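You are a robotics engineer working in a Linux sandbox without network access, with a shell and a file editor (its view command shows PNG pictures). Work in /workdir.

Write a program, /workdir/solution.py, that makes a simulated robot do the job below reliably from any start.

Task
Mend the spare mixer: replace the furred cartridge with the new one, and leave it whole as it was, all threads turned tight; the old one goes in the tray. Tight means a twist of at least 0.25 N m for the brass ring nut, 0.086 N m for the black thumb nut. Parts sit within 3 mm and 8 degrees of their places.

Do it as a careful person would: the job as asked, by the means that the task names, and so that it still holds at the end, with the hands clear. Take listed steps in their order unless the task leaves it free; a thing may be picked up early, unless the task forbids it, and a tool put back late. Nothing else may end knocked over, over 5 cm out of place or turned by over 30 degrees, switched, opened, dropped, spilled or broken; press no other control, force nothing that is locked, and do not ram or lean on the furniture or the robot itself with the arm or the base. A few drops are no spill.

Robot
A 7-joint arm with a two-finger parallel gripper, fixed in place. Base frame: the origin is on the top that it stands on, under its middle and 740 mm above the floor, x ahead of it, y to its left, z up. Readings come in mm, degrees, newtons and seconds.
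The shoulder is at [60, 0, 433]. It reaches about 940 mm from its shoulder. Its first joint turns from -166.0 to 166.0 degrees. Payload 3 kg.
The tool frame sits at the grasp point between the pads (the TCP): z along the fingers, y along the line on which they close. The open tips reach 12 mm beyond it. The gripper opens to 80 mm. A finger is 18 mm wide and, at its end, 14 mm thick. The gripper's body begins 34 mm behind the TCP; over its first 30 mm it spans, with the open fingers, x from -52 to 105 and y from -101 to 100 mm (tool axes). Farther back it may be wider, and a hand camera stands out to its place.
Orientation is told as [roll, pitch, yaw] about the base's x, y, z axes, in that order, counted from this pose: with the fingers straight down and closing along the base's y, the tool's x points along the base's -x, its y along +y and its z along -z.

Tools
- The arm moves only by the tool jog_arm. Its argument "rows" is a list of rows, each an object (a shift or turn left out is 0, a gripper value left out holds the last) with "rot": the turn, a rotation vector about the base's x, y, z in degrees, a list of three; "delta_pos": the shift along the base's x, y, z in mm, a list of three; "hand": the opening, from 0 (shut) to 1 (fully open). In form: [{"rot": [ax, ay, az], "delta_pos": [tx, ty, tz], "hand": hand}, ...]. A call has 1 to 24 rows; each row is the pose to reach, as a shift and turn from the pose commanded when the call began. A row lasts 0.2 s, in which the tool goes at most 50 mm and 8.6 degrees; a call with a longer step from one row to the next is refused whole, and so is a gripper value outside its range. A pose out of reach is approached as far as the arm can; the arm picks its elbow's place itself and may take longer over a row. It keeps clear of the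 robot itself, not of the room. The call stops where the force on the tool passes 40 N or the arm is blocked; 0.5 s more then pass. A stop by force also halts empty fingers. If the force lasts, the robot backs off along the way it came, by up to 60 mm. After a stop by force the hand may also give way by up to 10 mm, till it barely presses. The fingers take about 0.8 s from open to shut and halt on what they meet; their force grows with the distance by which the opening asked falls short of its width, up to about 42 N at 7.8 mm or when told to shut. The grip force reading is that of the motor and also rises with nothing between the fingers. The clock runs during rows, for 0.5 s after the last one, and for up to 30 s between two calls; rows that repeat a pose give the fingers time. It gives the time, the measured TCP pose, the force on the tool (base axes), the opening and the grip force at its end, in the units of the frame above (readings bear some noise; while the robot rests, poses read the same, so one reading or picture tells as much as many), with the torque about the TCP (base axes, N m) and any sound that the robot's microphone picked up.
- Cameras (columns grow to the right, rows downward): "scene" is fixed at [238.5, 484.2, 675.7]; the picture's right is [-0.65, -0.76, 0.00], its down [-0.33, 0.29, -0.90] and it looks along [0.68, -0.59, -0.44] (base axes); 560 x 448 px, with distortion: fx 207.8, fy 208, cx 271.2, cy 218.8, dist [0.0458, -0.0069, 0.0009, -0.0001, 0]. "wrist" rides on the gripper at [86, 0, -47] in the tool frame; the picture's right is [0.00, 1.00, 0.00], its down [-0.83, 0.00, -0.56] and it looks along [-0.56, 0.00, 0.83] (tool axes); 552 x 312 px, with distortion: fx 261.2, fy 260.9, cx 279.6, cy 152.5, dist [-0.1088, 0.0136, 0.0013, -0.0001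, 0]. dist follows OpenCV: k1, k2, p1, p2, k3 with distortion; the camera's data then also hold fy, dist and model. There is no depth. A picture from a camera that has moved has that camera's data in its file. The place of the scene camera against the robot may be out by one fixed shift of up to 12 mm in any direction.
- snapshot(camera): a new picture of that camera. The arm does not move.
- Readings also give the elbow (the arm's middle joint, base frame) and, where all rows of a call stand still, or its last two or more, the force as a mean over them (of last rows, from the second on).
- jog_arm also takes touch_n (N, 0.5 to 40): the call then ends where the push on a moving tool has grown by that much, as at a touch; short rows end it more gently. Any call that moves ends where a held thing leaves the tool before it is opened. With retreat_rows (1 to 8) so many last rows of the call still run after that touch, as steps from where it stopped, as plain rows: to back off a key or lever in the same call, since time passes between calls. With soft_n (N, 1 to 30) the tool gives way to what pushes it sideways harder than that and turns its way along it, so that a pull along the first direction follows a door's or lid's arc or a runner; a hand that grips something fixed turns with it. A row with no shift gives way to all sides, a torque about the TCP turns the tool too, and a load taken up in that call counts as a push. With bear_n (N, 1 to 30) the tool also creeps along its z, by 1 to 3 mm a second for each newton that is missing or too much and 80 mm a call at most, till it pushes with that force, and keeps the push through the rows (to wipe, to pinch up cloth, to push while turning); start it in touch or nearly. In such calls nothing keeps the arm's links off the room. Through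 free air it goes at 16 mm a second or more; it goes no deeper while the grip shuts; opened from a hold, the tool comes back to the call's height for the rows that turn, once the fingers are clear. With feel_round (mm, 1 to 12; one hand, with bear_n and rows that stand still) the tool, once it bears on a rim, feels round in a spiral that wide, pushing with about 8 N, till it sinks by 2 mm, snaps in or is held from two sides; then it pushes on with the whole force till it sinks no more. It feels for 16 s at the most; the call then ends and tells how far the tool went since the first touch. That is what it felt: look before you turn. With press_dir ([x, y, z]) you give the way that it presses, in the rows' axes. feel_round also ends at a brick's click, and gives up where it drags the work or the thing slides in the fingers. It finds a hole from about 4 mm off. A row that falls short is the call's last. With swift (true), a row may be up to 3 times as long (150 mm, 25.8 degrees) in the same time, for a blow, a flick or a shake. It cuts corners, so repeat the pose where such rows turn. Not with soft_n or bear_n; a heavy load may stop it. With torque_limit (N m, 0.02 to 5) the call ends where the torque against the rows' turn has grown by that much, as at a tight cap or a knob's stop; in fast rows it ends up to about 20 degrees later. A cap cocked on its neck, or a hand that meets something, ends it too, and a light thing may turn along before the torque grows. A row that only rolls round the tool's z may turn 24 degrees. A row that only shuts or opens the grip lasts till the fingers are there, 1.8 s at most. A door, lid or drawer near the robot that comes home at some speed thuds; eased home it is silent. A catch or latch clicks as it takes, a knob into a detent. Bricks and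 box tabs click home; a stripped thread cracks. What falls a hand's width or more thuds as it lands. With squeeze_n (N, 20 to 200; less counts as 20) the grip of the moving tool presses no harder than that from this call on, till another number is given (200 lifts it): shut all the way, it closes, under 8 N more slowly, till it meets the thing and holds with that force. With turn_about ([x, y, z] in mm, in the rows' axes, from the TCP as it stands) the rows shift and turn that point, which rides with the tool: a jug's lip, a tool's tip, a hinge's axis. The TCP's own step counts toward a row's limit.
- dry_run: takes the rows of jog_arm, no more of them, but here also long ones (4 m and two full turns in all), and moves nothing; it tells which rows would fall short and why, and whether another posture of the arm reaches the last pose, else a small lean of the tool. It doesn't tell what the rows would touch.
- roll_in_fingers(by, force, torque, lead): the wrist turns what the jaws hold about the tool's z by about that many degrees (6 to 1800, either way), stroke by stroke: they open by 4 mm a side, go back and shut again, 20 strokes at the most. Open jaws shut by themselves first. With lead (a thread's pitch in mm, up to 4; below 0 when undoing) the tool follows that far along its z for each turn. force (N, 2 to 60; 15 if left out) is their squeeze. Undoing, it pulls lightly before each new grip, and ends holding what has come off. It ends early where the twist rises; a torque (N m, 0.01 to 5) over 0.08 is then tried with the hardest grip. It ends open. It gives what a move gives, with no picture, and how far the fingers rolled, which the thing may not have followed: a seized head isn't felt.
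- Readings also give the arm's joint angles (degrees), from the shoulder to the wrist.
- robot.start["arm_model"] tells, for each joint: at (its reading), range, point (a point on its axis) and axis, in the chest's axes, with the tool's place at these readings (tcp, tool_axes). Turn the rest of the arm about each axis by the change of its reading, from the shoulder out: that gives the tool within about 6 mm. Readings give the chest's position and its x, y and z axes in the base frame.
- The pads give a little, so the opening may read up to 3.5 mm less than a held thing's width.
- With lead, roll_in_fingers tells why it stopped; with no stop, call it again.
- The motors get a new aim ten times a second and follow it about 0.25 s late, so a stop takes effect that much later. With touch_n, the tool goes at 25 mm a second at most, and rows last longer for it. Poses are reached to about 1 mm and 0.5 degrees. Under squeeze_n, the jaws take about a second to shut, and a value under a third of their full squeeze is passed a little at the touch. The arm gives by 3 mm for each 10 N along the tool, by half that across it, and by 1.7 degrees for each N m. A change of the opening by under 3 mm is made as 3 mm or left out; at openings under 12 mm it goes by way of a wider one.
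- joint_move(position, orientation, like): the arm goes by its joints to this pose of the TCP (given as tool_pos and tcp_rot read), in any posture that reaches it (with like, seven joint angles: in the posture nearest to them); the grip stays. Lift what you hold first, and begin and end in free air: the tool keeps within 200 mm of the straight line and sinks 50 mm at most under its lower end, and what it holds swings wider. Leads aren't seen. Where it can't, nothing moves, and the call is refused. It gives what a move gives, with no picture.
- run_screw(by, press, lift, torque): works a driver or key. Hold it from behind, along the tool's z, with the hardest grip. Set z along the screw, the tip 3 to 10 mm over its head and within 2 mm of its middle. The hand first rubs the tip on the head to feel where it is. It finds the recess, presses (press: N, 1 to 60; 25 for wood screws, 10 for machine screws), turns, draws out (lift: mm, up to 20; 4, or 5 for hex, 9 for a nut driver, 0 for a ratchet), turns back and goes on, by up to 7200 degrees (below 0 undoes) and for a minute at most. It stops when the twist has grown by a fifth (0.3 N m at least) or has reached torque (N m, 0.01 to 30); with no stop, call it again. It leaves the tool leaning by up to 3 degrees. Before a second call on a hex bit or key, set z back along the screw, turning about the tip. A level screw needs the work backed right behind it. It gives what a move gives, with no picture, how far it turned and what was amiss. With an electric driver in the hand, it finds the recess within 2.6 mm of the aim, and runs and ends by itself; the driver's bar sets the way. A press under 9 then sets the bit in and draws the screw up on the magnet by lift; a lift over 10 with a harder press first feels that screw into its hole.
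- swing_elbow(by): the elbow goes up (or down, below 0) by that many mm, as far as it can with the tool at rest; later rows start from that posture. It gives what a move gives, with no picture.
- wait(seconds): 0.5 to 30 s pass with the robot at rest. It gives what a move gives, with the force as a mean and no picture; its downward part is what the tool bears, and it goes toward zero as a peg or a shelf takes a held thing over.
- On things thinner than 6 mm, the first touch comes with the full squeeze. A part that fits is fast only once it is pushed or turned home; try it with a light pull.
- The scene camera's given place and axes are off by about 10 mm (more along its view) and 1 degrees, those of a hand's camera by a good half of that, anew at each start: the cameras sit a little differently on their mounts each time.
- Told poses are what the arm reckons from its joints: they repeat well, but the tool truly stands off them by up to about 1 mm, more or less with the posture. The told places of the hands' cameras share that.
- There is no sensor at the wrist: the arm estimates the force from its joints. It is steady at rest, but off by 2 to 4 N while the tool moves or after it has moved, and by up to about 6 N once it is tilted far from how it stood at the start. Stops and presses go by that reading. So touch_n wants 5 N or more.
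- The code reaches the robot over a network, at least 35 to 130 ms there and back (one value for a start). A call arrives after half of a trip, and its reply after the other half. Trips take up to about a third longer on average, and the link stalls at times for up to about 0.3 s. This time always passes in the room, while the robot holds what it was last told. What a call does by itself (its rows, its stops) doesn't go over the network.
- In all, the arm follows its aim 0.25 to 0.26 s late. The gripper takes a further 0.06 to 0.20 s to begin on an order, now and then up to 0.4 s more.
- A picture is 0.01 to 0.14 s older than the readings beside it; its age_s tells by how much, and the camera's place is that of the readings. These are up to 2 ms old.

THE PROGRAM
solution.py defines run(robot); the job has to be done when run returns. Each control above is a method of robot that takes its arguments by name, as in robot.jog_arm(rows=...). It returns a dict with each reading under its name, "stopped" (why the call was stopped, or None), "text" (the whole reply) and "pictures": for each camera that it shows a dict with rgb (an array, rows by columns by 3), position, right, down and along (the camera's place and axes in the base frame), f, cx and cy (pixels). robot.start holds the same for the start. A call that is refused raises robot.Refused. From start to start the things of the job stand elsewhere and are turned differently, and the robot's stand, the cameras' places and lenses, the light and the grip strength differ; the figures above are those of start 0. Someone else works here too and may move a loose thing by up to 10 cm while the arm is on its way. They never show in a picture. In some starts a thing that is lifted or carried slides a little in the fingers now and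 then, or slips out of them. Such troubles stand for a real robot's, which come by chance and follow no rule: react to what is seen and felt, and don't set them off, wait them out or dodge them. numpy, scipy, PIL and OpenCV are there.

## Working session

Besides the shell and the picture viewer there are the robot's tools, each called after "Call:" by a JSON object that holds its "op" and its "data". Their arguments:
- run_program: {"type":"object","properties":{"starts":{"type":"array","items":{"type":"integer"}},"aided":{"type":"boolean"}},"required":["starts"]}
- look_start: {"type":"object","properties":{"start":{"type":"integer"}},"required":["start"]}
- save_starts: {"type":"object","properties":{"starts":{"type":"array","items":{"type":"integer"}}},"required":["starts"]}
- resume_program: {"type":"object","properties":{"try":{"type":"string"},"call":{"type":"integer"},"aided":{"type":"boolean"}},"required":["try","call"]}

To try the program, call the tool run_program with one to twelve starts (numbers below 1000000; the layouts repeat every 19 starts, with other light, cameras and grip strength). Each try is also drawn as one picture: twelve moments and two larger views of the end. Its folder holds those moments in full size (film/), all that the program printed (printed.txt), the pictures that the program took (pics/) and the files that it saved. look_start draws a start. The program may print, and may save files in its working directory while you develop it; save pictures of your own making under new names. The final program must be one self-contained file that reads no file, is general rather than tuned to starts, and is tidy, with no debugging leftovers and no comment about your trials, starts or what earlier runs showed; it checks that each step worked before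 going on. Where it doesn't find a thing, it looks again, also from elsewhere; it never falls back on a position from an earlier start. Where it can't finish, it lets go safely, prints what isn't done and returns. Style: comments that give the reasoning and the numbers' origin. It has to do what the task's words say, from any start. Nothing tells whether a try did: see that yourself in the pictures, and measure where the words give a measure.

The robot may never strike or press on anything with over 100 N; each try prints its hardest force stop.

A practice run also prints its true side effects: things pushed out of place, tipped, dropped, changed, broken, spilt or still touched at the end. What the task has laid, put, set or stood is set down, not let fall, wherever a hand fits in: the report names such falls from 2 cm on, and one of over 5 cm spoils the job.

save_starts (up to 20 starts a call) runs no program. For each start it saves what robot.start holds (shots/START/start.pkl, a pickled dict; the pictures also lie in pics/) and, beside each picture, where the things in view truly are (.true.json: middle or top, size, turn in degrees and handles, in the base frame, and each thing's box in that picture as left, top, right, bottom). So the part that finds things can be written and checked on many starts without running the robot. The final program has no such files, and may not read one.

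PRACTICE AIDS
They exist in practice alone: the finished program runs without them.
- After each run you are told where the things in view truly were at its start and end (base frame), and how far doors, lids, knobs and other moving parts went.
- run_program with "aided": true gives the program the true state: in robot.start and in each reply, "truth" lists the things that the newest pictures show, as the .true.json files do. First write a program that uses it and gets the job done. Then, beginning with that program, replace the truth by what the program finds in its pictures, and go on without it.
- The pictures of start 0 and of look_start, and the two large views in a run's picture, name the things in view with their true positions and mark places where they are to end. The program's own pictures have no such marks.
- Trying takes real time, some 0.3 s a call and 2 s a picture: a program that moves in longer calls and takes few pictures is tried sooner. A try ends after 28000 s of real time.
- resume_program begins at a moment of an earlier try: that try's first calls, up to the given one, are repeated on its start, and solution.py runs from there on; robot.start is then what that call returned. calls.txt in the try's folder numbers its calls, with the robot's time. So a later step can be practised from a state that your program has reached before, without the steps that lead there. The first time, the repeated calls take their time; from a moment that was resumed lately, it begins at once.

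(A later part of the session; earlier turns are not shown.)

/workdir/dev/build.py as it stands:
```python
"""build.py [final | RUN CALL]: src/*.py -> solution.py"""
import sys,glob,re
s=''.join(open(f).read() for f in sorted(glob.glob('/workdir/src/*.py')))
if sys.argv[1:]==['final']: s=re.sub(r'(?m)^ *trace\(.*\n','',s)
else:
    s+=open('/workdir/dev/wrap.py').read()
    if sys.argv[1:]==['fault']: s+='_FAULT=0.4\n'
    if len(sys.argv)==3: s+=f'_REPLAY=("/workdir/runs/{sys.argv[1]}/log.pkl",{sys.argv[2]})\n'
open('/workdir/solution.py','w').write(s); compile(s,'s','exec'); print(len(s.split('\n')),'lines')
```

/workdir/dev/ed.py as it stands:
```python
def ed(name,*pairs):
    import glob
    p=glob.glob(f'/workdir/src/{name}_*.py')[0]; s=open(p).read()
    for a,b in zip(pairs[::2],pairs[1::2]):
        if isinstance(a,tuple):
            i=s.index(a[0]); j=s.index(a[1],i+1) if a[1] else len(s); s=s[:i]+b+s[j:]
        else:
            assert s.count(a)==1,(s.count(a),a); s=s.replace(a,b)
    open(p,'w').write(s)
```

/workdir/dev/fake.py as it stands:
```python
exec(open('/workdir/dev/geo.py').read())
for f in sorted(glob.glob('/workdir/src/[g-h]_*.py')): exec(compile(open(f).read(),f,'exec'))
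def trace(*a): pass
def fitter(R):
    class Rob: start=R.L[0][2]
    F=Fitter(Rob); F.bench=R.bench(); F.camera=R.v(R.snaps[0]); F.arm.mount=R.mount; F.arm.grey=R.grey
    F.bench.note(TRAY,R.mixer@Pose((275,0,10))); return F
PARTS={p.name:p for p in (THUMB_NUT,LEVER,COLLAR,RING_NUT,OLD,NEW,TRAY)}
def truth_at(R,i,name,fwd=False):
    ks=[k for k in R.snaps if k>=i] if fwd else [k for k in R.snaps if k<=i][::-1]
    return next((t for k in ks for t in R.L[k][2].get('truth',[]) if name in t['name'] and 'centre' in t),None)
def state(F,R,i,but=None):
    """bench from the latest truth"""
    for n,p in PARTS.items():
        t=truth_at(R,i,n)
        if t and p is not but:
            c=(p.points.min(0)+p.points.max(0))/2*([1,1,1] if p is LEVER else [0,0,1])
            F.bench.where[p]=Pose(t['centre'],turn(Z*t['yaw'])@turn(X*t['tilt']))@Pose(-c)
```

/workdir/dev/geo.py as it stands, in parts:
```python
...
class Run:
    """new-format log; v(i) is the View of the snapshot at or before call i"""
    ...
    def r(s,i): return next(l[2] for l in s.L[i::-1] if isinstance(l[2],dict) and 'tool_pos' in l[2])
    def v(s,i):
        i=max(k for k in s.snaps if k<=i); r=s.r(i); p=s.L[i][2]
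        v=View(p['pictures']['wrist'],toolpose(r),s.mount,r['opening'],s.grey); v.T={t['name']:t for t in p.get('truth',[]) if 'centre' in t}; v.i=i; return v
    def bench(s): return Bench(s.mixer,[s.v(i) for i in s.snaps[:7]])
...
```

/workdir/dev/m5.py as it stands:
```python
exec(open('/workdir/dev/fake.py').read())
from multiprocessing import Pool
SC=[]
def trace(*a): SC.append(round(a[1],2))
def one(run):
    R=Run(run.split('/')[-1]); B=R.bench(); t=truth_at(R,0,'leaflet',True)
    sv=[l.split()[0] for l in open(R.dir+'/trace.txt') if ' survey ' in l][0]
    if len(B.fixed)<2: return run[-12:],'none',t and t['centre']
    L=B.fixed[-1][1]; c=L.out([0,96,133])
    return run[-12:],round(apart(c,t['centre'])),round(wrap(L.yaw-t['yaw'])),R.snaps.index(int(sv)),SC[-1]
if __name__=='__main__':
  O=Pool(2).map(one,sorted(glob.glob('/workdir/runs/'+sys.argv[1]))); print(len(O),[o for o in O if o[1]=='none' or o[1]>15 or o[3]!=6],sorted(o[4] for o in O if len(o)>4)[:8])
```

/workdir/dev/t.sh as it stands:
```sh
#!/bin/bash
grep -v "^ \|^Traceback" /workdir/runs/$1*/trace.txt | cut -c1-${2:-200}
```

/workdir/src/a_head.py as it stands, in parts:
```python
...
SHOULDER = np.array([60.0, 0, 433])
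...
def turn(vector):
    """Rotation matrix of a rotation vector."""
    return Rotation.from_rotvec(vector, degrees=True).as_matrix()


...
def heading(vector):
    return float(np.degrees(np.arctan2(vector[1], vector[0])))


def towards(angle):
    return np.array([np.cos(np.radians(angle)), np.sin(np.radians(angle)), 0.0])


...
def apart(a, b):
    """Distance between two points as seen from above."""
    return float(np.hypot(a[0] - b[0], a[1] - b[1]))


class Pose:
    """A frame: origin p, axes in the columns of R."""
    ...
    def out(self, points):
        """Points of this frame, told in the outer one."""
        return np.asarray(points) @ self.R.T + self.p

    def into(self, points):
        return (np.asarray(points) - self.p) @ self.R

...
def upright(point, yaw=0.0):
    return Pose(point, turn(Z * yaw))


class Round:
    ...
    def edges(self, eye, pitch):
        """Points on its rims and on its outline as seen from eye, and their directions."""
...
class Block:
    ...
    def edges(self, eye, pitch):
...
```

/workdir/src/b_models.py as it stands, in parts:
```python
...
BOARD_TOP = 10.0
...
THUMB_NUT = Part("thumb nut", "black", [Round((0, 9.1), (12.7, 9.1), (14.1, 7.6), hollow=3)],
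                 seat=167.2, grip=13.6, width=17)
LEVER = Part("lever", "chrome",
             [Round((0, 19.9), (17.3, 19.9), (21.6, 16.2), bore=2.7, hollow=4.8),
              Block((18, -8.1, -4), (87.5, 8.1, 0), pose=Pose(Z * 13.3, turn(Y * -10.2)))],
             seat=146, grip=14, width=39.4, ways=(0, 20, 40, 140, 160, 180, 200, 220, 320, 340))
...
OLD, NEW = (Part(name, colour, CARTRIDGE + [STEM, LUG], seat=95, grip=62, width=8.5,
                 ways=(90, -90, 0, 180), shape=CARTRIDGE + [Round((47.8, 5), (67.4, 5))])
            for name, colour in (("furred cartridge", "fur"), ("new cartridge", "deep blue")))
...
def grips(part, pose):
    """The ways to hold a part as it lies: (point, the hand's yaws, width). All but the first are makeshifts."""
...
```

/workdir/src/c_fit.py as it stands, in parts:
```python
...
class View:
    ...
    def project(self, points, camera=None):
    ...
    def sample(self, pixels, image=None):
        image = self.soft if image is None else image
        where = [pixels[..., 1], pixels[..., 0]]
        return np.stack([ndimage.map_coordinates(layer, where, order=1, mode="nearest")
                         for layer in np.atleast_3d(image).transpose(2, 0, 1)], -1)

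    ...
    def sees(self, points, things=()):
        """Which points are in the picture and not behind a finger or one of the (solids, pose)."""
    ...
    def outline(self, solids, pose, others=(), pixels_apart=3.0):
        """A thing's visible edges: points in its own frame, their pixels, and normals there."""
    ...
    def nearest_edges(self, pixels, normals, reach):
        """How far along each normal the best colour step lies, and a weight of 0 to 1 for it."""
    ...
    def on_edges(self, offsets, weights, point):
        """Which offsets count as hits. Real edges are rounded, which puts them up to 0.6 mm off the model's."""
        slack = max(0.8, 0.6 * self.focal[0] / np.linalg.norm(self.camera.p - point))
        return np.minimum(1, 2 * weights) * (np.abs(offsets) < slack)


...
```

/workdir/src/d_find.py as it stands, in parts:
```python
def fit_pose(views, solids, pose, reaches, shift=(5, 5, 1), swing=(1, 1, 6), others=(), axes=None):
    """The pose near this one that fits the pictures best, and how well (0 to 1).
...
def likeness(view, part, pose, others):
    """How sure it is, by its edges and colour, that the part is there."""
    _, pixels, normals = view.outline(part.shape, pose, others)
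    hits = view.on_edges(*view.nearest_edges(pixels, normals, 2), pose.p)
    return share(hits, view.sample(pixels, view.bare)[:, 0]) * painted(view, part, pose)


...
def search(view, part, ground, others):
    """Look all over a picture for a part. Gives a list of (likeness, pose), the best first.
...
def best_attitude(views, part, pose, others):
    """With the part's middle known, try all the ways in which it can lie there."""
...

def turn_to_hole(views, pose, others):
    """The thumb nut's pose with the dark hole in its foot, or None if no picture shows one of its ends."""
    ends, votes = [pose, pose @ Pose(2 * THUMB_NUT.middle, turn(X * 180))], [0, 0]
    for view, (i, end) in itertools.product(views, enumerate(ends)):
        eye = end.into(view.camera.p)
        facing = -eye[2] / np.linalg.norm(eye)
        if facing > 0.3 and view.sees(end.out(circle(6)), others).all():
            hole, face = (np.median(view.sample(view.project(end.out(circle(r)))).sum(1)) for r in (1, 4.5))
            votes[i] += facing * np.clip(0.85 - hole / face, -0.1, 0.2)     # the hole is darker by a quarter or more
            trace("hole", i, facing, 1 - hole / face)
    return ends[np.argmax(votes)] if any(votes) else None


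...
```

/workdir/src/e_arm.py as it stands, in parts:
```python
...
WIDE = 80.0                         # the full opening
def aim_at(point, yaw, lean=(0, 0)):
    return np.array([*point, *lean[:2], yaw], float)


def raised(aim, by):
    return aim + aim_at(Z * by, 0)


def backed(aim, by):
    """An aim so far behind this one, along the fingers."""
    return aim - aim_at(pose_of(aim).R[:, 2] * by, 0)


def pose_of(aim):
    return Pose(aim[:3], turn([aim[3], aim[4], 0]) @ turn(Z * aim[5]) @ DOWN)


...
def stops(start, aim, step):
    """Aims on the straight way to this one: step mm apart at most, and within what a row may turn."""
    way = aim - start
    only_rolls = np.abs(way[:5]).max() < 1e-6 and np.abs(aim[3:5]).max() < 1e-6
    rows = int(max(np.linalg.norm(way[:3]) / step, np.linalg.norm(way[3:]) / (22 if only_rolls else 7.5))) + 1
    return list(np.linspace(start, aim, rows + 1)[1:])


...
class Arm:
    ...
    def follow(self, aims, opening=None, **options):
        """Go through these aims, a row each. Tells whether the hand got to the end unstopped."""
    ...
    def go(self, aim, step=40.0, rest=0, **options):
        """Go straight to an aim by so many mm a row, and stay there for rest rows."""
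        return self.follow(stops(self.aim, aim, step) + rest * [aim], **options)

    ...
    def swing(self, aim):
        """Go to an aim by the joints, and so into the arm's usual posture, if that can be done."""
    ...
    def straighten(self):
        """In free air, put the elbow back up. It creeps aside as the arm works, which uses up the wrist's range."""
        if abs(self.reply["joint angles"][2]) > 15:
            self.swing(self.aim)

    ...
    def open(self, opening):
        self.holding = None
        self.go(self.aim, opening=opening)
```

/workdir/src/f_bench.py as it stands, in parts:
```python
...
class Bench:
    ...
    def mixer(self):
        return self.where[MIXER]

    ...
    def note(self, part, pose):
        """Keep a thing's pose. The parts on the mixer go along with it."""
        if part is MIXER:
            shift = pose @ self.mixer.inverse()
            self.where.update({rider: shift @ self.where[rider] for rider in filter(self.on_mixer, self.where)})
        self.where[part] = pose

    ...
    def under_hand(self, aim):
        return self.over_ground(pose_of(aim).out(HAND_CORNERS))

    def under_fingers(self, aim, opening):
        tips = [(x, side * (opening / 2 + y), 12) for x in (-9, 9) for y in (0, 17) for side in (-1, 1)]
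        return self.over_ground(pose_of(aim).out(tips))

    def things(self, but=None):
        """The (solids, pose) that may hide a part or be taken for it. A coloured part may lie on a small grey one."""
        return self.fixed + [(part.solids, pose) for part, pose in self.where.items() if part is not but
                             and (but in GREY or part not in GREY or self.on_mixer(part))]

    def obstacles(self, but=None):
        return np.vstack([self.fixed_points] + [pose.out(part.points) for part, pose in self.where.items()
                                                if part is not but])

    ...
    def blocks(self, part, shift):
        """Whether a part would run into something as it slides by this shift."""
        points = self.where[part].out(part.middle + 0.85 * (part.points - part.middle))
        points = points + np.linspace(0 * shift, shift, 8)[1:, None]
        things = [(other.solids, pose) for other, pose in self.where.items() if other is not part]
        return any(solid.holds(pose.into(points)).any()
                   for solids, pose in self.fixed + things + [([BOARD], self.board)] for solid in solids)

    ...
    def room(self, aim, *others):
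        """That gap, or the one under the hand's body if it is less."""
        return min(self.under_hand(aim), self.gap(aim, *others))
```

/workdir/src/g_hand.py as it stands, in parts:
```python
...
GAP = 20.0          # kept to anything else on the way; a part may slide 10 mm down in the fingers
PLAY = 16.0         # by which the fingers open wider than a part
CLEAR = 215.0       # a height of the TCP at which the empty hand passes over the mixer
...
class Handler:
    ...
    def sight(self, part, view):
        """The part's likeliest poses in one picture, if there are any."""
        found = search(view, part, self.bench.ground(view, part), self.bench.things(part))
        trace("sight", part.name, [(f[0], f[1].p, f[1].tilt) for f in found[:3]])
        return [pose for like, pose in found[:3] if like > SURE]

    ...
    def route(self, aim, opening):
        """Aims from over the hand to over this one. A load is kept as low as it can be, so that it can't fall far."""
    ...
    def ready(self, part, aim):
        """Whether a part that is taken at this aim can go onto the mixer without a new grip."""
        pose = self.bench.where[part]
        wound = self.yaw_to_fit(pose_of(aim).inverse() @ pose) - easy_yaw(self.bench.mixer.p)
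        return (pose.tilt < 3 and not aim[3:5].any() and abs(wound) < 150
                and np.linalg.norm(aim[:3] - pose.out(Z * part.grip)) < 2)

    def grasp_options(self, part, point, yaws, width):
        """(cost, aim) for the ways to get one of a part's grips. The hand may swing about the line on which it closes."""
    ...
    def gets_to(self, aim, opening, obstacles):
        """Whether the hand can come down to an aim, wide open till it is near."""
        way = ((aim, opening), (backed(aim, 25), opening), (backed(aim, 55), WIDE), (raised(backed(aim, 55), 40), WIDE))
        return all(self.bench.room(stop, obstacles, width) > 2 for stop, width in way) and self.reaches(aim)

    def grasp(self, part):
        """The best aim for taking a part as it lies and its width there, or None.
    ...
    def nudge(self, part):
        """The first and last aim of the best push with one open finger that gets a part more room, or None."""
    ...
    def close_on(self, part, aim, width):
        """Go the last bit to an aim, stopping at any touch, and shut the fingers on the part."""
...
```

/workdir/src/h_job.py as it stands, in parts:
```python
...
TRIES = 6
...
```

View /workdir/v/a.png

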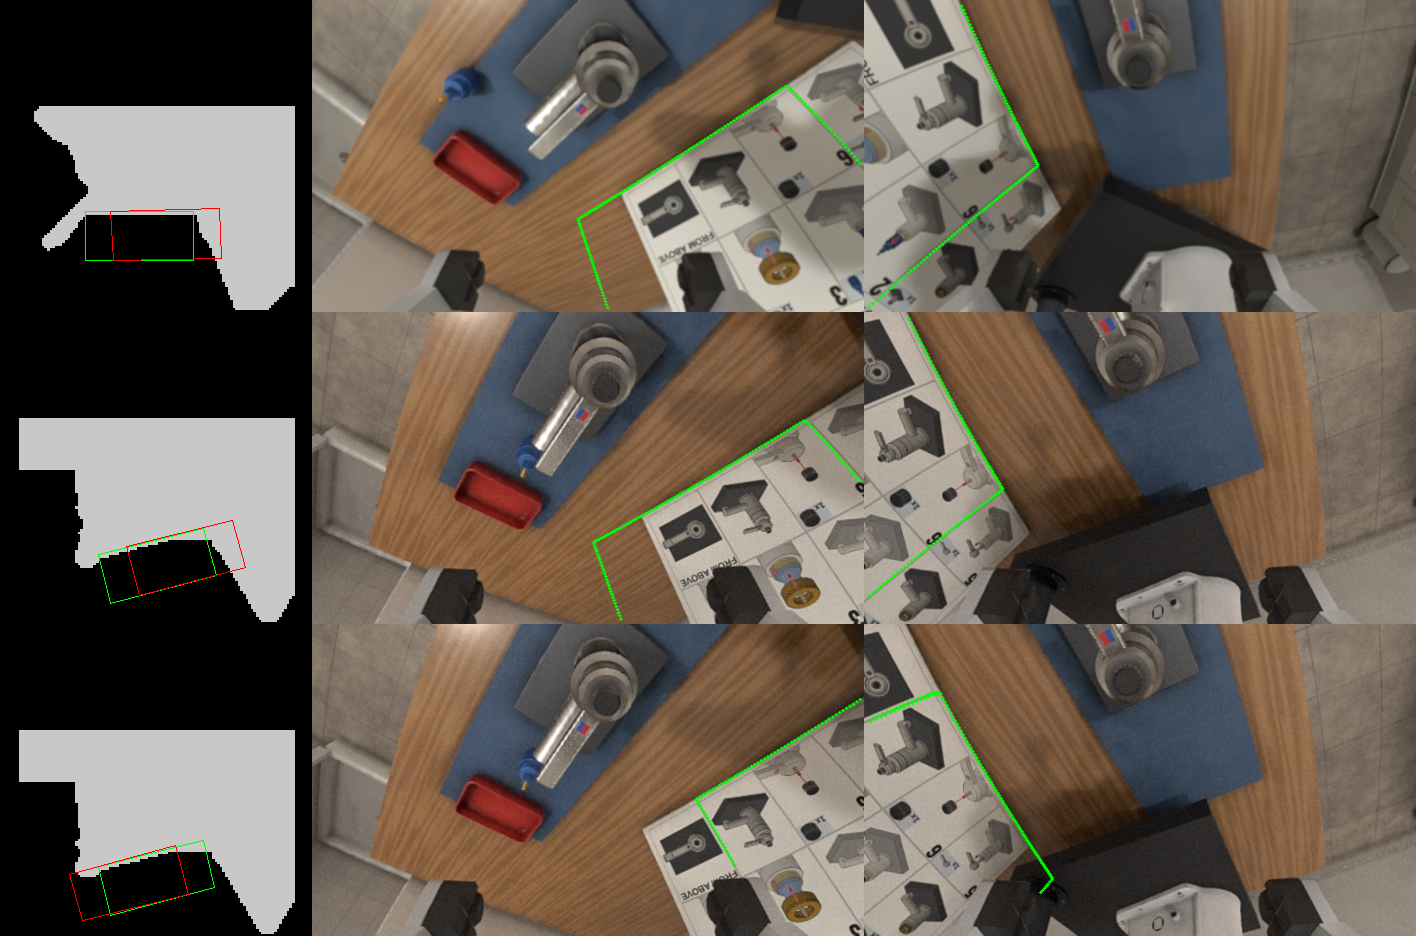

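```bash
cd /workdir && cat > /tmp/e1.py <<'EOF'
import sys; sys.path.insert(0,'/workdir/dev')
from ed import ed
ed('f','for x in range(-120, 121, 30) for y in (-15, 0, 15)]','for x in range(-50, 51, 25) for y in (-15, 0, 15)]',
'most paper and least else in','most paper and least table in',
('        votes = np.array([view.sees(space','        guesses = []'),'''        paints = [view.paint("paper") - 2 * (view.paint("wood") + view.paint("blue")) - 0.1 for view in views]
        votes = [view.sees(space, self.fixed) * view.sample(view.project(space), cv2.blur(paint, (9, 9)))[..., 0]
                 for view, paint in zip(views, paints)] / np.maximum(np.linalg.norm(rays, axis=-1), 200) ** 3
''')
ed('e',('    def posture','            miss = np.r_'),'''    def forward(self, angles):
        """The tool's pose at these angles, and a point and the direction of each joint's axis."""
        link, points, axes = Pose(), [], []
        for point, axis, change in zip(self.points, self.axes, angles - self.at):
            points.append(link.out(point))
            axes.append(link.R @ axis)
            link = link @ Pose(point, turn(axis * change)) @ Pose(-point)
        return link @ self.tool, points, axes

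    def posture(self, aim):
        """Joint angles and the wrist's place for an aim, with the elbow straight up; None out of reach."""
        goal, bearing = pose_of(aim), heading(aim[:3] - SHOULDER)
        angles = np.array([bearing, 15, 0, 130, 0, 55, bearing - aim[5]])
        moving = [0, 1, 3, 4, 5, 6]
        for _ in range(25):
            tool, points, axes = self.forward(angles)
''',
('    def straighten','    def unwind'),'''    def straighten(self, room):
        """Put the elbow back up. It creeps aside as the arm works, which uses up the wrist's range.

        The hand strays meanwhile, so it first rises till room(aim) allows for that.
        """
        angles, posture, aim = self.reply["joint angles"], self.joints.posture(self.aim), self.aim
        if abs(angles[2]) > 15 and posture:
            stray = np.linalg.norm(self.joints.forward((angles + posture[0]) / 2)[0].p - aim[:3])
            while room(aim) < 1.3 * stray and aim[2] < 350:
                aim = raised(aim, 10)
            if aim is self.aim or self.go(aim):
                self.swing(aim)

''')
ed('g','''            self.arm.straighten()
''','''            self.arm.straighten(lambda aim: aim[2] - CLEAR + GAP)
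''',
('    def travel','                if abs(arm.aim[2]'),'''    def room_here(self, aim):
        """The least gap round the hand and its load as they are, if they were at this aim."""
        arm, load = self.arm, self.load()
        return min(aim[2] - self.hang(aim, load) - BOARD_TOP,
                   self.bench.room(aim, self.bench.obstacles(arm.holding), arm.opening, load))

    def travel(self, aim, opening=None):
        arm = self.arm
        for _ in range(2):
            way = [arm.aim] + self.route(aim, max(arm.opening, opening or 0))
            if arm.follow([stop for a, b in zip(way, way[1:]) for stop in stops(a, b, 36)], opening):
                arm.straighten(self.room_here)
''',
'''            hang = max([12] + [-np.min(block.corners @ pose_of(stop).R[2]) for block in load])
''','','BOARD_TOP + GAP + hang)','BOARD_TOP + GAP + self.hang(stop, load))',
'''    def reaches(self, aim):''','''    @staticmethod
    def hang(aim, load):
        """How far the fingertips or their load reach below the TCP."""
        return max([12] + [-np.min(block.corners @ pose_of(aim).R[2]) for block in load])

    def reaches(self, aim):''',
'''            if cost < best and tilt > 45:       # it will be taken again with the hand leaning the other way
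                cost += 40 * (not self.gets_to(aim_at(option[:3], option[5], -0.3 * option[3:5]), WIDE, obstacles))
''','''            if cost < best and swing:       # the next grip will be straight, or lean the other way if it still lies
                again = aim_at(option[:3], option[5], -0.3 * option[3:5] * (tilt > 45))
                cost += 40 * (not self.gets_to(again, WIDE, obstacles))
''',
'''        return min(zip(tilts[clear], swings[clear]), key=lambda option: option[0] + abs(option[1]) / 5)
''','''        # What can't be stood up at once is laid squarely on its side; else it may rock back over.
        costs = np.where((tilts > 55) & (part is not LEVER), 90 + np.abs(tilts - 90), tilts)
        return min(zip(costs[clear], swings[clear]), key=lambda option: option[0] + abs(option[1]) / 5)
''',
'''        self.close_on(part, aim, width)
        if not arm.go(backed''','''        arm.barred.append(aim)          # should it fail, the next grip is another
        self.close_on(part, aim, width)
        arm.barred.pop()
        if not arm.go(backed''')
ed('e','# aims that the arm has fallen short of','# aims that have failed')
ed('f','''        tips = [(x, side * (opening / 2 + y), 12) for x in (-9, 9) for y in (0, 17) for side in (-1, 1)]
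''','''        tips = [(x, side * (opening / 2 + y), z)
                for x, y, z, side in itertools.product((-9, -3, 3, 9), (0, 9, 18), (4, 12), (-1, 1))]
''')
ed('h','''        for _ in range(TRIES):
            if self.ready(part''','''        for _ in range(2 * TRIES):      # turning it over takes two grips
            if self.ready(part''')
EOF
python /tmp/e1.py;  python dev/m5.py '02[01234]_*' | cut -c1-700; cat > /tmp/m9.py <<'EOF'
exec(open('/workdir/dev/fake.py').read())
R=Run('024_start107'); F=fitter(R); B=F.bench
for a in ([166.5,515.7,16,-19.4,-33.8,150.1],[163.1,517.9,20.1,-19.4,-33.8,150.1]):
    a=np.array(a); print(B.under_fingers(a,55.4),B.under_hand(a),B.board.into(pose_of(a).out([(x,s*y,12) for x in (-9,9) for y in (28,45) for s in (-1,1)])).round()[:,1:].tolist())
J=F.arm.joints; E=[np.linalg.norm(J.forward(np.array(R.r(i)['joint angles']))[0].p-R.r(i)['tool_pos']) for i in range(0,490,5)]; print(np.percentile(E,[0,50,100]))
print(truth_at(R,438,'lever'))
EOF
python /tmp/m9.py
```

```text
60 [] [0.68, 0.73, 0.74, 0.75, 0.76, 0.77, 0.77, 0.77]
-5.193353040747219 16.861828552457606 [[109.0, 1.0], [137.0, 1.0], [100.0, 1.0], [145.0, 1.0], [97.0, 12.0], [125.0, 12.0], [88.0, 12.0], [133.0, 12.0]]
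-1.0933530407472176 20.961828552457607 [[112.0, 5.0], [140.0, 5.0], [104.0, 5.0], [149.0, 5.0], [100.0, 16.0], [128.0, 16.0], [92.0, 16.0], [137.0, 16.0]]
[0.05992119 0.58641223 1.28098118]
{'name': 'chrome tap lever', 'centre': [155.0, 547.0, 10.0], 'size': [107.0, 40.0, 30.0], 'yaw': 110.0, 'tilt': 175, 'foot_top_z': [-10.0, 30.0]}
```

```bash
cd /workdir && cat > /tmp/e1.py <<'EOF'
import sys; sys.path.insert(0,'/workdir/dev')
from ed import ed
ed('g',('        arm.barred.append(aim)          # should','        if not arm.go(backed'),'''        try:
            self.close_on(part, aim, width)
        except Setback:
            arm.barred.append(aim)
            raise
''')
ed('d','''def turn_to_hole''','''def turn_to_handle(views, pose, others):
    """The lever's pose that finds most of the handle's edges. The hub fits just as well with the handle out of sight."""
    def found(fit):
        outlines = [(view, *view.outline(LEVER.shape, fit, others)) for view in views]
        return sum((view.on_edges(*view.nearest_edges(pixels, normals, 2), fit.p) - 0.2) @ (points[:, 0] > 0)
                   for view, points, pixels, normals in outlines)

    return max((fit_pose(views, LEVER.shape, pose @ upright((0, 0, 0), spin), (8, 5, 3, 2), (1, 1, 1), (3, 3, 3), others)[0]
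                for spin in range(0, 360, 6)), key=found)


def turn_to_hole''')
EOF
python /tmp/e1.py; cat > dev/m10.py <<'EOF'
exec(open('/workdir/dev/fake.py').read())
import re
from multiprocessing import Pool
def one(a):
    run,i0,i=a; R=Run(run); F=fitter(R); state(F,R,i,LEVER); B=F.bench; part=LEVER; V=[R.v(i0),R.v(i)]; others=B.things(part); t=V[1].T.get('chrome tap lever')
    if not t: return run,i,'unseen'
    G=F.sight(part,V[0])+F.sight(part,V[1])
    if not G: return run,i,'nosight'
    likes=lambda pose: np.array([likeness(view, part, fit_pose([view], part.shape, pose, (2, 2), others=others)[0], others) for view in V])
    p0=max((fit_pose(V, part.shape, g, (10, 7, 5, 3, 2, 2), (5, 5, 5), (3, 3, 6), others)[0] for g in G), key=lambda f: likes(f).sum())
    p1=best_attitude(V,part,p0,others); p2=turn_to_handle(V,p1,others); c=(part.points.min(0)+part.points.max(0))/2
    return run,i,t['tilt'],[(round(np.linalg.norm(p.out(c)-t['centre'])),round(p.tilt),*likes(p).round(2).tolist()) for p in (p0,p1,p2)]
C=[]
for run in sorted(glob.glob('/workdir/runs/02[234]_*')):
    L=[l for l in open(run+'/trace.txt') if 'examine lever' in l]; n=0
    for a,b in zip(L,L[1:]):
        if re.search(r'lever \[\S+ \S+\] \[',b) and n<3: C.append((run.split('/')[-1],int(a.split()[0]),int(b.split()[0]))); n+=1
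for o in Pool(2).map(one,C,1): print(*o)
EOF
time python dev/m10.py
```

```text
022_start93 89 1 [(0, 2, 0.71, 0.72), (0, 2, 0.71, 0.72), (0, 2, 0.71, 0.72)]
022_start94 122 0 [(35, 0, 0.92, 0.67), (1, 0, 0.82, 0.75), (1, 0, 0.82, 0.75)]
022_start95 89 3 [(2, 3, 0.54, 0.6), (2, 3, 0.54, 0.62), (1, 3, 0.62, 0.66)]
022_start97 372 0 [(1, 2, 0.81, 0.69), (1, 1, 0.82, 0.69), (1, 1, 0.82, 0.69)]
023_start102 399 175 [(2, 174, 0.78, 0.7), (2, 174, 0.78, 0.7), (1, 175, 0.78, 0.7)]
023_start102 430 0 [(1, 1, 0.83, 0.84), (1, 1, 0.83, 0.84), (1, 1, 0.83, 0.85)]
023_start105 107 175 [(1, 175, 0.72, 0.58), (1, 175, 0.72, 0.58), (1, 175, 0.72, 0.58)]
023_start105 395 0 [(1, 1, 0.72, 0.79), (1, 1, 0.72, 0.79), (1, 1, 0.73, 0.79)]
023_start108 93 0 [(1, 1, 0.82, 0.69), (1, 1, 0.76, 0.69), (1, 1, 0.76, 0.69)]
023_start109 115 175 [(2, 175, 0.64, 0.74), (2, 175, 0.64, 0.74), (2, 175, 0.64, 0.74)]
023_start109 436 0 [(1, 1, 0.73, 0.79), (1, 1, 0.74, 0.79), (1, 1, 0.74, 0.79)]
023_start109 462 0 [(1, 1, 0.8, 0.8), (1, 1, 0.8, 0.8), (1, 1, 0.8, 0.81)]
023_start94 125 175 [(3, 174, 0.85, 0.77), (3, 174, 0.84, 0.78), (3, 174, 0.85, 0.77)]
023_start96 140 90 [(756, 172, 0.5, 0.0), (756, 171, 0.5, 0.0), (755, 171, 0.49, 0.0)]
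023_start96 159 90 [(807, 91, 0.0, 0.6), (831, 90, 0.0, 0.33), (802, 90, 0.0, 0.39)]
023_start96 169 90 [(759, 84, 0.84, 0.0), (759, 84, 0.84, 0.0), (789, 84, 0.37, 0.0)]
024_start104 137 0 [(1, 2, 0.77, 0.78), (1, 2, 0.77, 0.78), (1, 2, 0.77, 0.78)]
024_start104 543 0 [(8, 0, 0.58, 0.57), (1, 1, 0.78, 0.83), (1, 1, 0.79, 0.83)]
024_start107 409 179 [(2, 180, 0.72, 0.62), (57, 180, 0.78, 0.62), (2, 180, 0.72, 0.62)]
024_start107 433 175 [(1, 175, 0.71, 0.71), (1, 175, 0.72, 0.7), (1, 175, 0.71, 0.71)]
024_start107 451 175 [(1, 175, 0.7, 0.69), (1, 175, 0.69, 0.68), (1, 175, 0.69, 0.68)]
024_start112 91 18 [(27, 175, 0.44, 0.54), (17, 175, 0.42, 0.58), (49, 175, 0.33, 0.53)]
024_start112 120 18 [(12, 2, 0.38, 0.52), (17, 166, 0.61, 0.43), (26, 165, 0.46, 0.47)]
024_start112 608 3 [(1, 3, 0.75, 0.66), (1, 3, 0.75, 0.66), (1, 3, 0.75, 0.66)]
024_start114 124 4 [(5, 1, 0.56, 0.63), (5, 1, 0.56, 0.63), (1, 4, 0.72, 0.66)]
024_start114 139 0 [(1, 1, 0.74, 0.78), (1, 1, 0.74, 0.78), (1, 1, 0.74, 0.78)]
024_start116 99 0 [(1, 0, 0.67, 0.86), (1, 0, 0.66, 0.85), (1, 0, 0.66, 0.86)]
024_start94 110 90 [(66, 89, 0.77, 0.46), (66, 89, 0.75, 0.47), (1, 89, 0.79, 0.86)]
024_start94 123 90 [(12, 92, 0.49, 0.54), (12, 92, 0.52, 0.59), (4, 92, 0.66, 0.74)]
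024_start94 136 27 [(63, 28, 0.51, 0.61), (66, 26, 0.66, 0.7), (2, 26, 0.72, 0.75)]
real	6m47.485s
user	13m12.496s
sys	0m1.944s
```

```bash
cd /workdir && cat > /tmp/e1.py <<'EOF'
import sys; sys.path.insert(0,'/workdir/dev')
from ed import ed
ed('g','''                pose = best_attitude(views, part, pose, others)
''','''                pose = best_attitude(views, part, pose, others)
                pose = turn_to_handle(views, pose, others) if part is LEVER else pose
''')
EOF
python /tmp/e1.py; cat > /tmp/m4.py <<'EOF'
exec(open('/workdir/dev/fake.py').read())
for name,part,i,pose in [('024_start111',NEW,347,Pose([105.9,439.8,17.3],turn(Z*174)@turn(Y*90)))]:
    R=Run(name); F=fitter(R); state(F,R,i,part); B=F.bench; B.note(part,pose); ob=B.obstacles(part)
    print({p.name:B.mixer.into(w.p).round().tolist() for p,w in B.where.items()})
    print('  ->',F.grasp(part),F.nudge(part),[b for b in range(0,360,15) if not B.blocks(part,70*towards(b))],F.grasp(LEVER))
    del B.where[LEVER]; print(F.grasp(part))
EOF
python /tmp/m4.py
```

```text
{'mixer': [0.0, 0.0, 0.0], 'furred cartridge': [276.0, 1.0, 14.0], 'ring nut': [-100.0, -60.0, 10.0], 'collar': [155.0, 165.0, -0.0], 'lever': [22.0, 182.0, -4.0], 'thumb nut': [170.0, -60.0, 10.0], 'tray': [275.0, -0.0, 10.0], 'new cartridge': [70.0, 134.0, 17.0]}
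  -> None None [] (array([ 61.38332248, 388.61091864,  14.26017027,   8.45723359,
         3.07818129, 110.        ]), 39.4)
(array([ 44.23964249, 446.28076472,  17.3       ,  -0.94075617,
        -8.95069706, 174.        ]), 8.5)
```

```bash
cd /workdir && python dev/build.py; cp -r src old/src_025
```

```text
2037 lines
```

Call:
{"op": "run_program", "data": {"starts": [117,118,119,120,121,122,123,124,125,126,127,128], "aided": true}}

```text
start 117: the program ran to its end; ended at 886 s after 514 calls; force stops 0; side effects: none; picture: runs/025_start117/film.png
truly, at the start (base frame, mm): new cartridge middle [426.0, 528.0, 40.0], turned 115.0 degrees; chrome tap lever middle [290.0, 403.0, 161.0], turned 90.0 degrees; chrome collar middle [290.0, 370.0, 127.0], turned 90.0 degrees; black thumb nut middle [290.0, 370.0, 174.0], turned 90.0 degrees; tray top [290.0, 645.0, 14.0], turned 90.0 degrees; tap leaflet middle [-61.0, 491.0, 133.0], turned 80.0 degrees; spare mixer middle [290.0, 401.0, 67.0], turned 90.0 degrees; tap parts board middle [290.0, 400.0, 5.0], turned 90.0 degrees; tray middle [290.0, 645.0, 24.0], turned 90.0 degrees
truly, at the end (base frame, mm): chrome tap lever middle [293.0, 404.0, 161.0], turned 86.0 degrees; chrome collar middle [290.0, 370.0, 127.0], turned 89.0 degrees; black thumb nut middle [290.0, 370.0, 174.0], turned -168.0 degrees; furred cartridge middle [290.0, 646.0, 54.0], turned 90.0 degrees; tray top [290.0, 645.0, 14.0], turned 90.0 degrees; spare mixer middle [290.0, 401.0, 67.0], turned 90.0 degrees; tap parts board middle [290.0, 400.0, 5.0], turned 90.0 degrees; tray middle [290.0, 645.0, 24.0], turned 90.0 degrees; tap leaflet middle [-61.0, 491.0, 133.0], turned 80.0 degrees
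Setback: the ring nut has slipped out of the fingers.
Setback: the new cartridge has slipped out of the fingers.
Setback: the new cartridge has slipped out of the fingers.
The mixer is mended.
514 886s END cpu 96.22

start 118: the program ran to its end; ended at 764 s after 467 calls; force stops 0; side effects: none; picture: runs/025_start118/film.png
truly, at the start (base frame, mm): new cartridge middle [397.0, 558.0, 19.0], turned -89.0 degrees; chrome tap lever middle [240.0, 403.0, 161.0], turned 90.0 degrees; chrome collar middle [240.0, 370.0, 127.0], turned 90.0 degrees; black thumb nut middle [240.0, 370.0, 174.0], turned 90.0 degrees; tray top [240.0, 645.0, 14.0], turned 90.0 degrees; spare mixer middle [240.0, 401.0, 67.0], turned 90.0 degrees; tap parts board middle [240.0, 400.0, 5.0], turned 90.0 degrees; tray middle [240.0, 645.0, 24.0], turned 90.0 degrees; tap leaflet middle [-163.0, 448.0, 133.0], turned 95.0 degrees
truly, at the end (base frame, mm): chrome tap lever middle [240.0, 404.0, 161.0], turned 89.0 degrees; chrome collar middle [240.0, 370.0, 127.0], turned -180.0 degrees; black thumb nut middle [240.0, 370.0, 174.0], turned 179.0 degrees; furred cartridge middle [240.0, 646.0, 54.0], turned 90.0 degrees; tray top [240.0, 645.0, 14.0], turned 90.0 degrees; spare mixer middle [240.0, 401.0, 67.0], turned 90.0 degrees; tap parts board middle [240.0, 400.0, 5.0], turned 90.0 degrees; tray middle [240.0, 645.0, 24.0], turned 90.0 degrees
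Setback: the collar isn't where it was.
The mixer is mended.
467 764s END cpu 52.85

start 119: the program ran to its end; ended at 742 s after 442 calls; force stops 1, the hardest at 40 N; side effects: none; picture: runs/025_start119/film.png
truly, at the start (base frame, mm): new cartridge middle [244.0, 440.0, 50.0], turned 68.0 degrees; chrome tap lever middle [340.0, 453.0, 161.0], turned 90.0 degrees; chrome collar middle [340.0, 420.0, 127.0], turned 90.0 degrees; black thumb nut middle [340.0, 420.0, 174.0], turned 90.0 degrees; tray top [340.0, 695.0, 14.0], turned 90.0 degrees; tap leaflet middle [-20.0, 458.0, 133.0], turned 72.0 degrees; spare mixer middle [340.0, 451.0, 67.0], turned 90.0 degrees
truly, at the end (base frame, mm): chrome tap lever middle [339.0, 454.0, 161.0], turned 92.0 degrees; chrome collar middle [340.0, 420.0, 127.0], turned 91.0 degrees; black thumb nut middle [340.0, 420.0, 174.0], turned -114.0 degrees; furred cartridge middle [342.0, 696.0, 54.0], turned 90.0 degrees; tray top [340.0, 695.0, 14.0], turned 90.0 degrees; spare mixer middle [340.0, 451.0, 67.0], turned 90.0 degrees; tap parts board middle [340.0, 450.0, 5.0], turned 90.0 degrees; tray middle [340.0, 695.0, 24.0], turned 90.0 degrees; tap leaflet middle [-20.0, 458.0, 133.0], turned 72.0 degrees
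Setback: the ring nut isn't where it was.
Setback: the thumb nut has slipped out of the fingers.
The mixer is mended.
442 742s END cpu 58.50

start 120: the program ran to its end; ended at 708 s after 413 calls; force stops 0; side effects: none; picture: runs/025_start120/film.png
truly, at the start (base frame, mm): new cartridge middle [345.0, 637.0, 50.0], turned 27.0 degrees; chrome tap lever middle [340.0, 503.0, 161.0], turned 90.0 degrees; chrome collar middle [340.0, 470.0, 127.0], turned 90.0 degrees; black thumb nut middle [340.0, 470.0, 174.0], turned 90.0 degrees; tray top [340.0, 745.0, 14.0], turned 90.0 degrees; tap leaflet middle [65.0, 443.0, 133.0], turned 94.0 degrees
truly, at the end (base frame, mm): chrome tap lever middle [340.0, 504.0, 161.0], turned 91.0 degrees; chrome collar middle [340.0, 470.0, 127.0], turned 92.0 degrees; black thumb nut middle [340.0, 470.0, 174.0], turned -158.0 degrees; furred cartridge middle [328.0, 738.0, 54.0], turned 91.0 degrees; tray top [340.0, 745.0, 14.0], turned 90.0 degrees; spare mixer middle [340.0, 502.0, 67.0], turned 90.0 degrees; tap parts board middle [340.0, 500.0, 5.0], turned 90.0 degrees; tap leaflet middle [65.0, 443.0, 133.0], turned 94.0 degrees; tray middle [340.0, 745.0, 24.0], turned 90.0 degrees
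The mixer is mended.
413 708s END cpu 38.15

start 121: the program ran to its end; ended at 618 s after 364 calls; force stops 0; side effects: none; picture: runs/025_start121/film.png
truly, at the start (base frame, mm): new cartridge middle [252.0, 637.0, 50.0], turned 29.0 degrees; chrome tap lever middle [190.0, 503.0, 161.0], turned 90.0 degrees; chrome collar middle [190.0, 470.0, 127.0], turned 90.0 degrees; black thumb nut middle [190.0, 470.0, 174.0], turned 90.0 degrees; tray top [190.0, 745.0, 14.0], turned 90.0 degrees; spare mixer middle [190.0, 501.0, 67.0], turned 90.0 degrees; tap leaflet middle [-200.0, 552.0, 133.0], turned 93.0 degrees; tap parts board middle [190.0, 500.0, 5.0], turned 90.0 degrees
truly, at the end (base frame, mm): new cartridge middle [190.0, 471.0, 135.0], turned 89.0 degrees; chrome tap lever middle [190.0, 504.0, 160.0], turned 89.0 degrees; chrome collar middle [190.0, 470.0, 127.0], turned 90.0 degrees; black thumb nut middle [182.0, 596.0, 17.0], turned -42.0 degrees; spare mixer middle [190.0, 501.0, 67.0], turned 90.0 degrees; tap parts board middle [190.0, 500.0, 5.0], turned 90.0 degrees; tray middle [190.0, 745.0, 24.0], turned 90.0 degrees; tap leaflet middle [-200.0, 552.0, 133.0], turned 93.0 degrees
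Setback: the thumb nut isn't where it was.
Stopped, since the hand can't get at the thumb nut. Not done: thumb nut fitted
364 618s END cpu 49.83

start 122: the program ran to its end; ended at 758 s after 458 calls; force stops 0; side effects: none; picture: runs/025_start122/film.png
truly, at the start (base frame, mm): new cartridge middle [471.0, 541.0, 40.0], turned 86.0 degrees; chrome tap lever middle [340.0, 453.0, 161.0], turned 90.0 degrees; chrome collar middle [340.0, 420.0, 127.0], turned 90.0 degrees; black thumb nut middle [340.0, 420.0, 174.0], turned 90.0 degrees; tray top [340.0, 695.0, 14.0], turned 90.0 degrees; tap leaflet middle [1.0, 563.0, 133.0], turned 82.0 degrees; spare mixer middle [340.0, 451.0, 67.0], turned 90.0 degrees; tap parts board middle [340.0, 450.0, 5.0], turned 90.0 degrees
truly, at the end (base frame, mm): chrome tap lever middle [340.0, 453.0, 161.0], turned 90.0 degrees; chrome collar middle [340.0, 419.0, 127.0], turned 89.0 degrees; black thumb nut middle [340.0, 419.0, 174.0], turned -155.0 degrees; furred cartridge middle [342.0, 695.0, 54.0], turned 90.0 degrees; tray top [340.0, 695.0, 14.0], turned 90.0 degrees; spare mixer middle [340.0, 451.0, 67.0], turned 90.0 degrees; tap parts board middle [340.0, 450.0, 5.0], turned 90.0 degrees; tray middle [340.0, 695.0, 24.0], turned 90.0 degrees; tap leaflet middle [1.0, 563.0, 133.0], turned 82.0 degrees
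Setback: the thumb nut has slipped out of the fingers.
The mixer is mended.
458 758s END cpu 45.76

start 123: the program ran to its end; ended at 733 s after 438 calls; force stops 0; side effects: none; picture: runs/025_start123/film.png
truly, at the start (base frame, mm): new cartridge middle [137.0, 584.0, 50.0], turned -155.0 degrees; chrome tap lever middle [140.0, 453.0, 161.0], turned 90.0 degrees; chrome collar middle [140.0, 420.0, 127.0], turned 90.0 degrees; black thumb nut middle [140.0, 420.0, 174.0], turned 90.0 degrees; tray top [140.0, 695.0, 14.0], turned 90.0 degrees; tap leaflet middle [-243.0, 429.0, 133.0], turned 75.0 degrees
truly, at the end (base frame, mm): chrome tap lever middle [140.0, 454.0, 161.0], turned 91.0 degrees; chrome collar middle [140.0, 420.0, 127.0], turned 93.0 degrees; black thumb nut middle [140.0, 420.0, 174.0], turned 117.0 degrees; furred cartridge middle [142.0, 696.0, 54.0], turned 90.0 degrees; tray top [140.0, 695.0, 14.0], turned 90.0 degrees; spare mixer middle [140.0, 452.0, 67.0], turned 90.0 degrees; tap parts board middle [140.0, 450.0, 5.0], turned 90.0 degrees; tray middle [140.0, 695.0, 24.0], turned 90.0 degrees; tap leaflet middle [-243.0, 429.0, 133.0], turned 75.0 degrees
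Setback: the ring nut has slipped out of the fingers.
The mixer is mended.
438 733s END cpu 72.30

start 124: the program ran to its end; ended at 708 s after 433 calls; force stops 0; side effects: none; picture: runs/025_start124/film.png
truly, at the start (base frame, mm): new cartridge middle [722.0, 277.0, 40.0], turned 62.0 degrees; chrome tap lever middle [490.0, 222.0, 161.0], turned 45.0 degrees; chrome collar middle [467.0, 198.0, 127.0], turned 45.0 degrees; black thumb nut middle [467.0, 198.0, 174.0], turned 45.0 degrees; tray top [661.0, 393.0, 14.0], turned 45.0 degrees; tap leaflet middle [258.0, 314.0, 133.0], turned 54.0 degrees; spare mixer middle [489.0, 220.0, 67.0], turned 45.0 degrees; tap parts board middle [488.0, 219.0, 5.0], turned 45.0 degrees
truly, at the end (base frame, mm): chrome tap lever middle [492.0, 222.0, 161.0], turned 45.0 degrees; chrome collar middle [468.0, 198.0, 127.0], turned 84.0 degrees; black thumb nut middle [468.0, 198.0, 174.0], turned 36.0 degrees; furred cartridge middle [662.0, 392.0, 54.0], turned 45.0 degrees; tray top [661.0, 392.0, 14.0], turned 45.0 degrees; spare mixer middle [490.0, 220.0, 67.0], turned 45.0 degrees; tap parts board middle [488.0, 219.0, 5.0], turned 45.0 degrees; tap leaflet middle [258.0, 314.0, 133.0], turned 54.0 degrees; tray middle [661.0, 392.0, 24.0], turned 45.0 degrees
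Setback: the collar isn't where it was.
The mixer is mended.
433 708s END cpu 41.10

start 125: the program ran to its end; ended at 718 s after 424 calls; force stops 0; side effects: none; picture: runs/025_start125/film.png
truly, at the start (base frame, mm): new cartridge middle [510.0, 317.0, 50.0], turned 62.0 degrees; chrome tap lever middle [349.0, 292.0, 161.0], turned 45.0 degrees; chrome collar middle [325.0, 269.0, 127.0], turned 45.0 degrees; black thumb nut middle [325.0, 269.0, 174.0], turned 45.0 degrees; tray top [520.0, 463.0, 14.0], turned 45.0 degrees; spare mixer middle [347.0, 291.0, 67.0], turned 45.0 degrees
truly, at the end (base frame, mm): chrome tap lever middle [350.0, 293.0, 161.0], turned 45.0 degrees; chrome collar middle [326.0, 269.0, 127.0], turned 90.0 degrees; black thumb nut middle [326.0, 269.0, 174.0], turned 151.0 degrees; furred cartridge middle [520.0, 465.0, 54.0], turned 45.0 degrees; tray top [520.0, 463.0, 14.0], turned 45.0 degrees; spare mixer middle [348.0, 291.0, 67.0], turned 45.0 degrees; tap parts board middle [347.0, 290.0, 5.0], turned 45.0 degrees; tap leaflet middle [60.0, 449.0, 133.0], turned 44.0 degrees; tray middle [520.0, 463.0, 24.0], turned 45.0 degrees
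Setback: the collar isn't where it was.
The mixer is mended.
424 718s END cpu 52.67

start 126: the program ran to its end; ended at 750 s after 436 calls; force stops 0; side effects: none; picture: runs/025_start126/film.png
truly, at the start (base frame, mm): new cartridge middle [439.0, 595.0, 16.0], turned 86.0 degrees; chrome tap lever middle [290.0, 453.0, 161.0], turned 90.0 degrees; chrome collar middle [290.0, 420.0, 127.0], turned 90.0 degrees; black thumb nut middle [290.0, 420.0, 174.0], turned 90.0 degrees; tray top [310.0, 694.0, 14.0], turned -23.0 degrees; tap leaflet middle [-105.0, 557.0, 133.0], turned 89.0 degrees; spare mixer middle [290.0, 451.0, 67.0], turned 90.0 degrees
truly, at the end (base frame, mm): chrome tap lever middle [290.0, 454.0, 161.0], turned 89.0 degrees; chrome collar middle [290.0, 420.0, 127.0], turned 91.0 degrees; black thumb nut middle [290.0, 420.0, 174.0], turned -146.0 degrees; furred cartridge middle [311.0, 698.0, 54.0], turned 90.0 degrees; tray top [310.0, 694.0, 14.0], turned -23.0 degrees; spare mixer middle [290.0, 451.0, 67.0], turned 90.0 degrees; tap parts board middle [290.0, 450.0, 5.0], turned 90.0 degrees; tray middle [310.0, 694.0, 24.0], turned -23.0 degrees
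The mixer is mended.
436 750s END cpu 51.05

start 127: the program ran to its end; ended at 723 s after 413 calls; force stops 0; side effects: none; picture: runs/025_start127/film.png
truly, at the start (base frame, mm): new cartridge middle [571.0, 394.0, 40.0], turned -156.0 degrees; chrome tap lever middle [349.0, 363.0, 161.0], turned 45.0 degrees; chrome collar middle [325.0, 339.0, 127.0], turned 45.0 degrees; black thumb nut middle [325.0, 339.0, 174.0], turned 45.0 degrees; tray top [520.0, 534.0, 14.0], turned 45.0 degrees
truly, at the end (base frame, mm): chrome tap lever middle [350.0, 363.0, 161.0], turned 45.0 degrees; chrome collar middle [326.0, 339.0, 127.0], turned 45.0 degrees; black thumb nut middle [326.0, 339.0, 174.0], turned 63.0 degrees; furred cartridge middle [520.0, 534.0, 54.0], turned 45.0 degrees; tray top [520.0, 534.0, 14.0], turned 45.0 degrees; spare mixer middle [348.0, 361.0, 67.0], turned 45.0 degrees; tap parts board middle [347.0, 361.0, 5.0], turned 45.0 degrees; tray middle [520.0, 534.0, 24.0], turned 45.0 degrees
The mixer is mended.
413 723s END cpu 33.36

start 128: the program ran to its end; ended at 698 s after 400 calls; force stops 0; side effects: none; picture: runs/025_start128/film.png
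truly, at the start (base frame, mm): new cartridge middle [681.0, 216.0, 50.0], turned 105.0 degrees; chrome tap lever middle [526.0, 186.0, 161.0], turned 45.0 degrees; chrome collar middle [502.0, 163.0, 127.0], turned 45.0 degrees; black thumb nut middle [502.0, 163.0, 174.0], turned 45.0 degrees; tray top [696.0, 357.0, 14.0], turned 45.0 degrees; spare mixer middle [524.0, 185.0, 67.0], turned 45.0 degrees; tap leaflet middle [238.0, 439.0, 133.0], turned 59.0 degrees; tap parts board middle [523.0, 184.0, 5.0], turned 45.0 degrees
truly, at the end (base frame, mm): chrome tap lever middle [527.0, 186.0, 161.0], turned 43.0 degrees; chrome collar middle [502.0, 163.0, 127.0], turned 45.0 degrees; black thumb nut middle [502.0, 163.0, 174.0], turned 157.0 degrees; furred cartridge middle [697.0, 357.0, 54.0], turned 45.0 degrees; tray top [697.0, 357.0, 14.0], turned 45.0 degrees; spare mixer middle [524.0, 185.0, 67.0], turned 45.0 degrees; tap parts board middle [523.0, 184.0, 5.0], turned 45.0 degrees; tray middle [697.0, 357.0, 24.0], turned 45.0 degrees; tap leaflet middle [238.0, 439.0, 133.0], turned 59.0 degrees
The mixer is mended.
400 698s END cpu 41.20
```

```bash
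cd /workdir && dev/t.sh 025_start121 160 | grep "thumb" | grep -v "sight\|hold" | tail; cat > /tmp/m4.py <<'EOF'
exec(open('/workdir/dev/fake.py').read())
for name,part,i,pose in [('025_start121',THUMB_NUT,362,upright([182,596,10]))]:
    R=Run(name); F=fitter(R); state(F,R,i,part); B=F.bench; B.note(part,pose); ob=B.obstacles(part)
    print(name,B.mixer.into(pose.p).round(),'reach',apart(pose.p,SHOULDER))
    for point,yaws,width in grips(part,pose):
        O=sorted(F.grasp_options(part,point,yaws,width),key=first); print('  grip',width,len(O))
        for c,aim in O[:14]:
            way=((backed(aim,25),width+PLAY),(backed(aim,55),WIDE),(raised(backed(aim,55),40),WIDE))
            print('     ',round(c),aim.round(),[round(B.room(s,ob,o)) for s,o in way],F.reaches(aim),F.arm.joints.posture(aim) is not None)
    print('  ->',F.grasp(part),F.nudge(part)); print(F.arm.joints.range)
EOF
python /tmp/m4.py
```

```text
62 121s put thumb nut [114.8 639.3 22.1 0.00 0.00 90.5] 20.73
66 136s down thumb nut [-0.17 -0.31 0.12 0.00 -0.00 0.33] 3.10 [114.6 639.4 10.0]
70 139s confirm thumb nut 0.80 1 [0.25 0.23 -0.00] 0.00
346 585s pick thumb nut [114.6 639.4 23.6 0.00 0.00 90.4] 17
349 591s confirm thumb nut 0.79 1 [2.11 0.12 -0.00] 0.00
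351 592s confirm thumb nut 0.18 0.00 [0.34 2.70 0.00] 0.00
351 592s SETBACK the thumb nut isn't where it was
357 598s examine thumb nut [0.70] [182.7 596.1 10.0] 0.00 0.01
361 609s examine thumb nut [0.70 0.63] [182.6 596.1 10.0] 0.00 -0.04
361 609s TROUBLE the hand can't get at the thumb nut
025_start121 [126.   8.  10.] reach 608.3584469702053
  grip 17 0
  -> None None
[[-164.  164.]
 [ -99.   99.]
 [-164.  164.]
 [   6.  174.]
 [-164.  164.]
 [ -33.  179.]
 [-209.  119.]]
```

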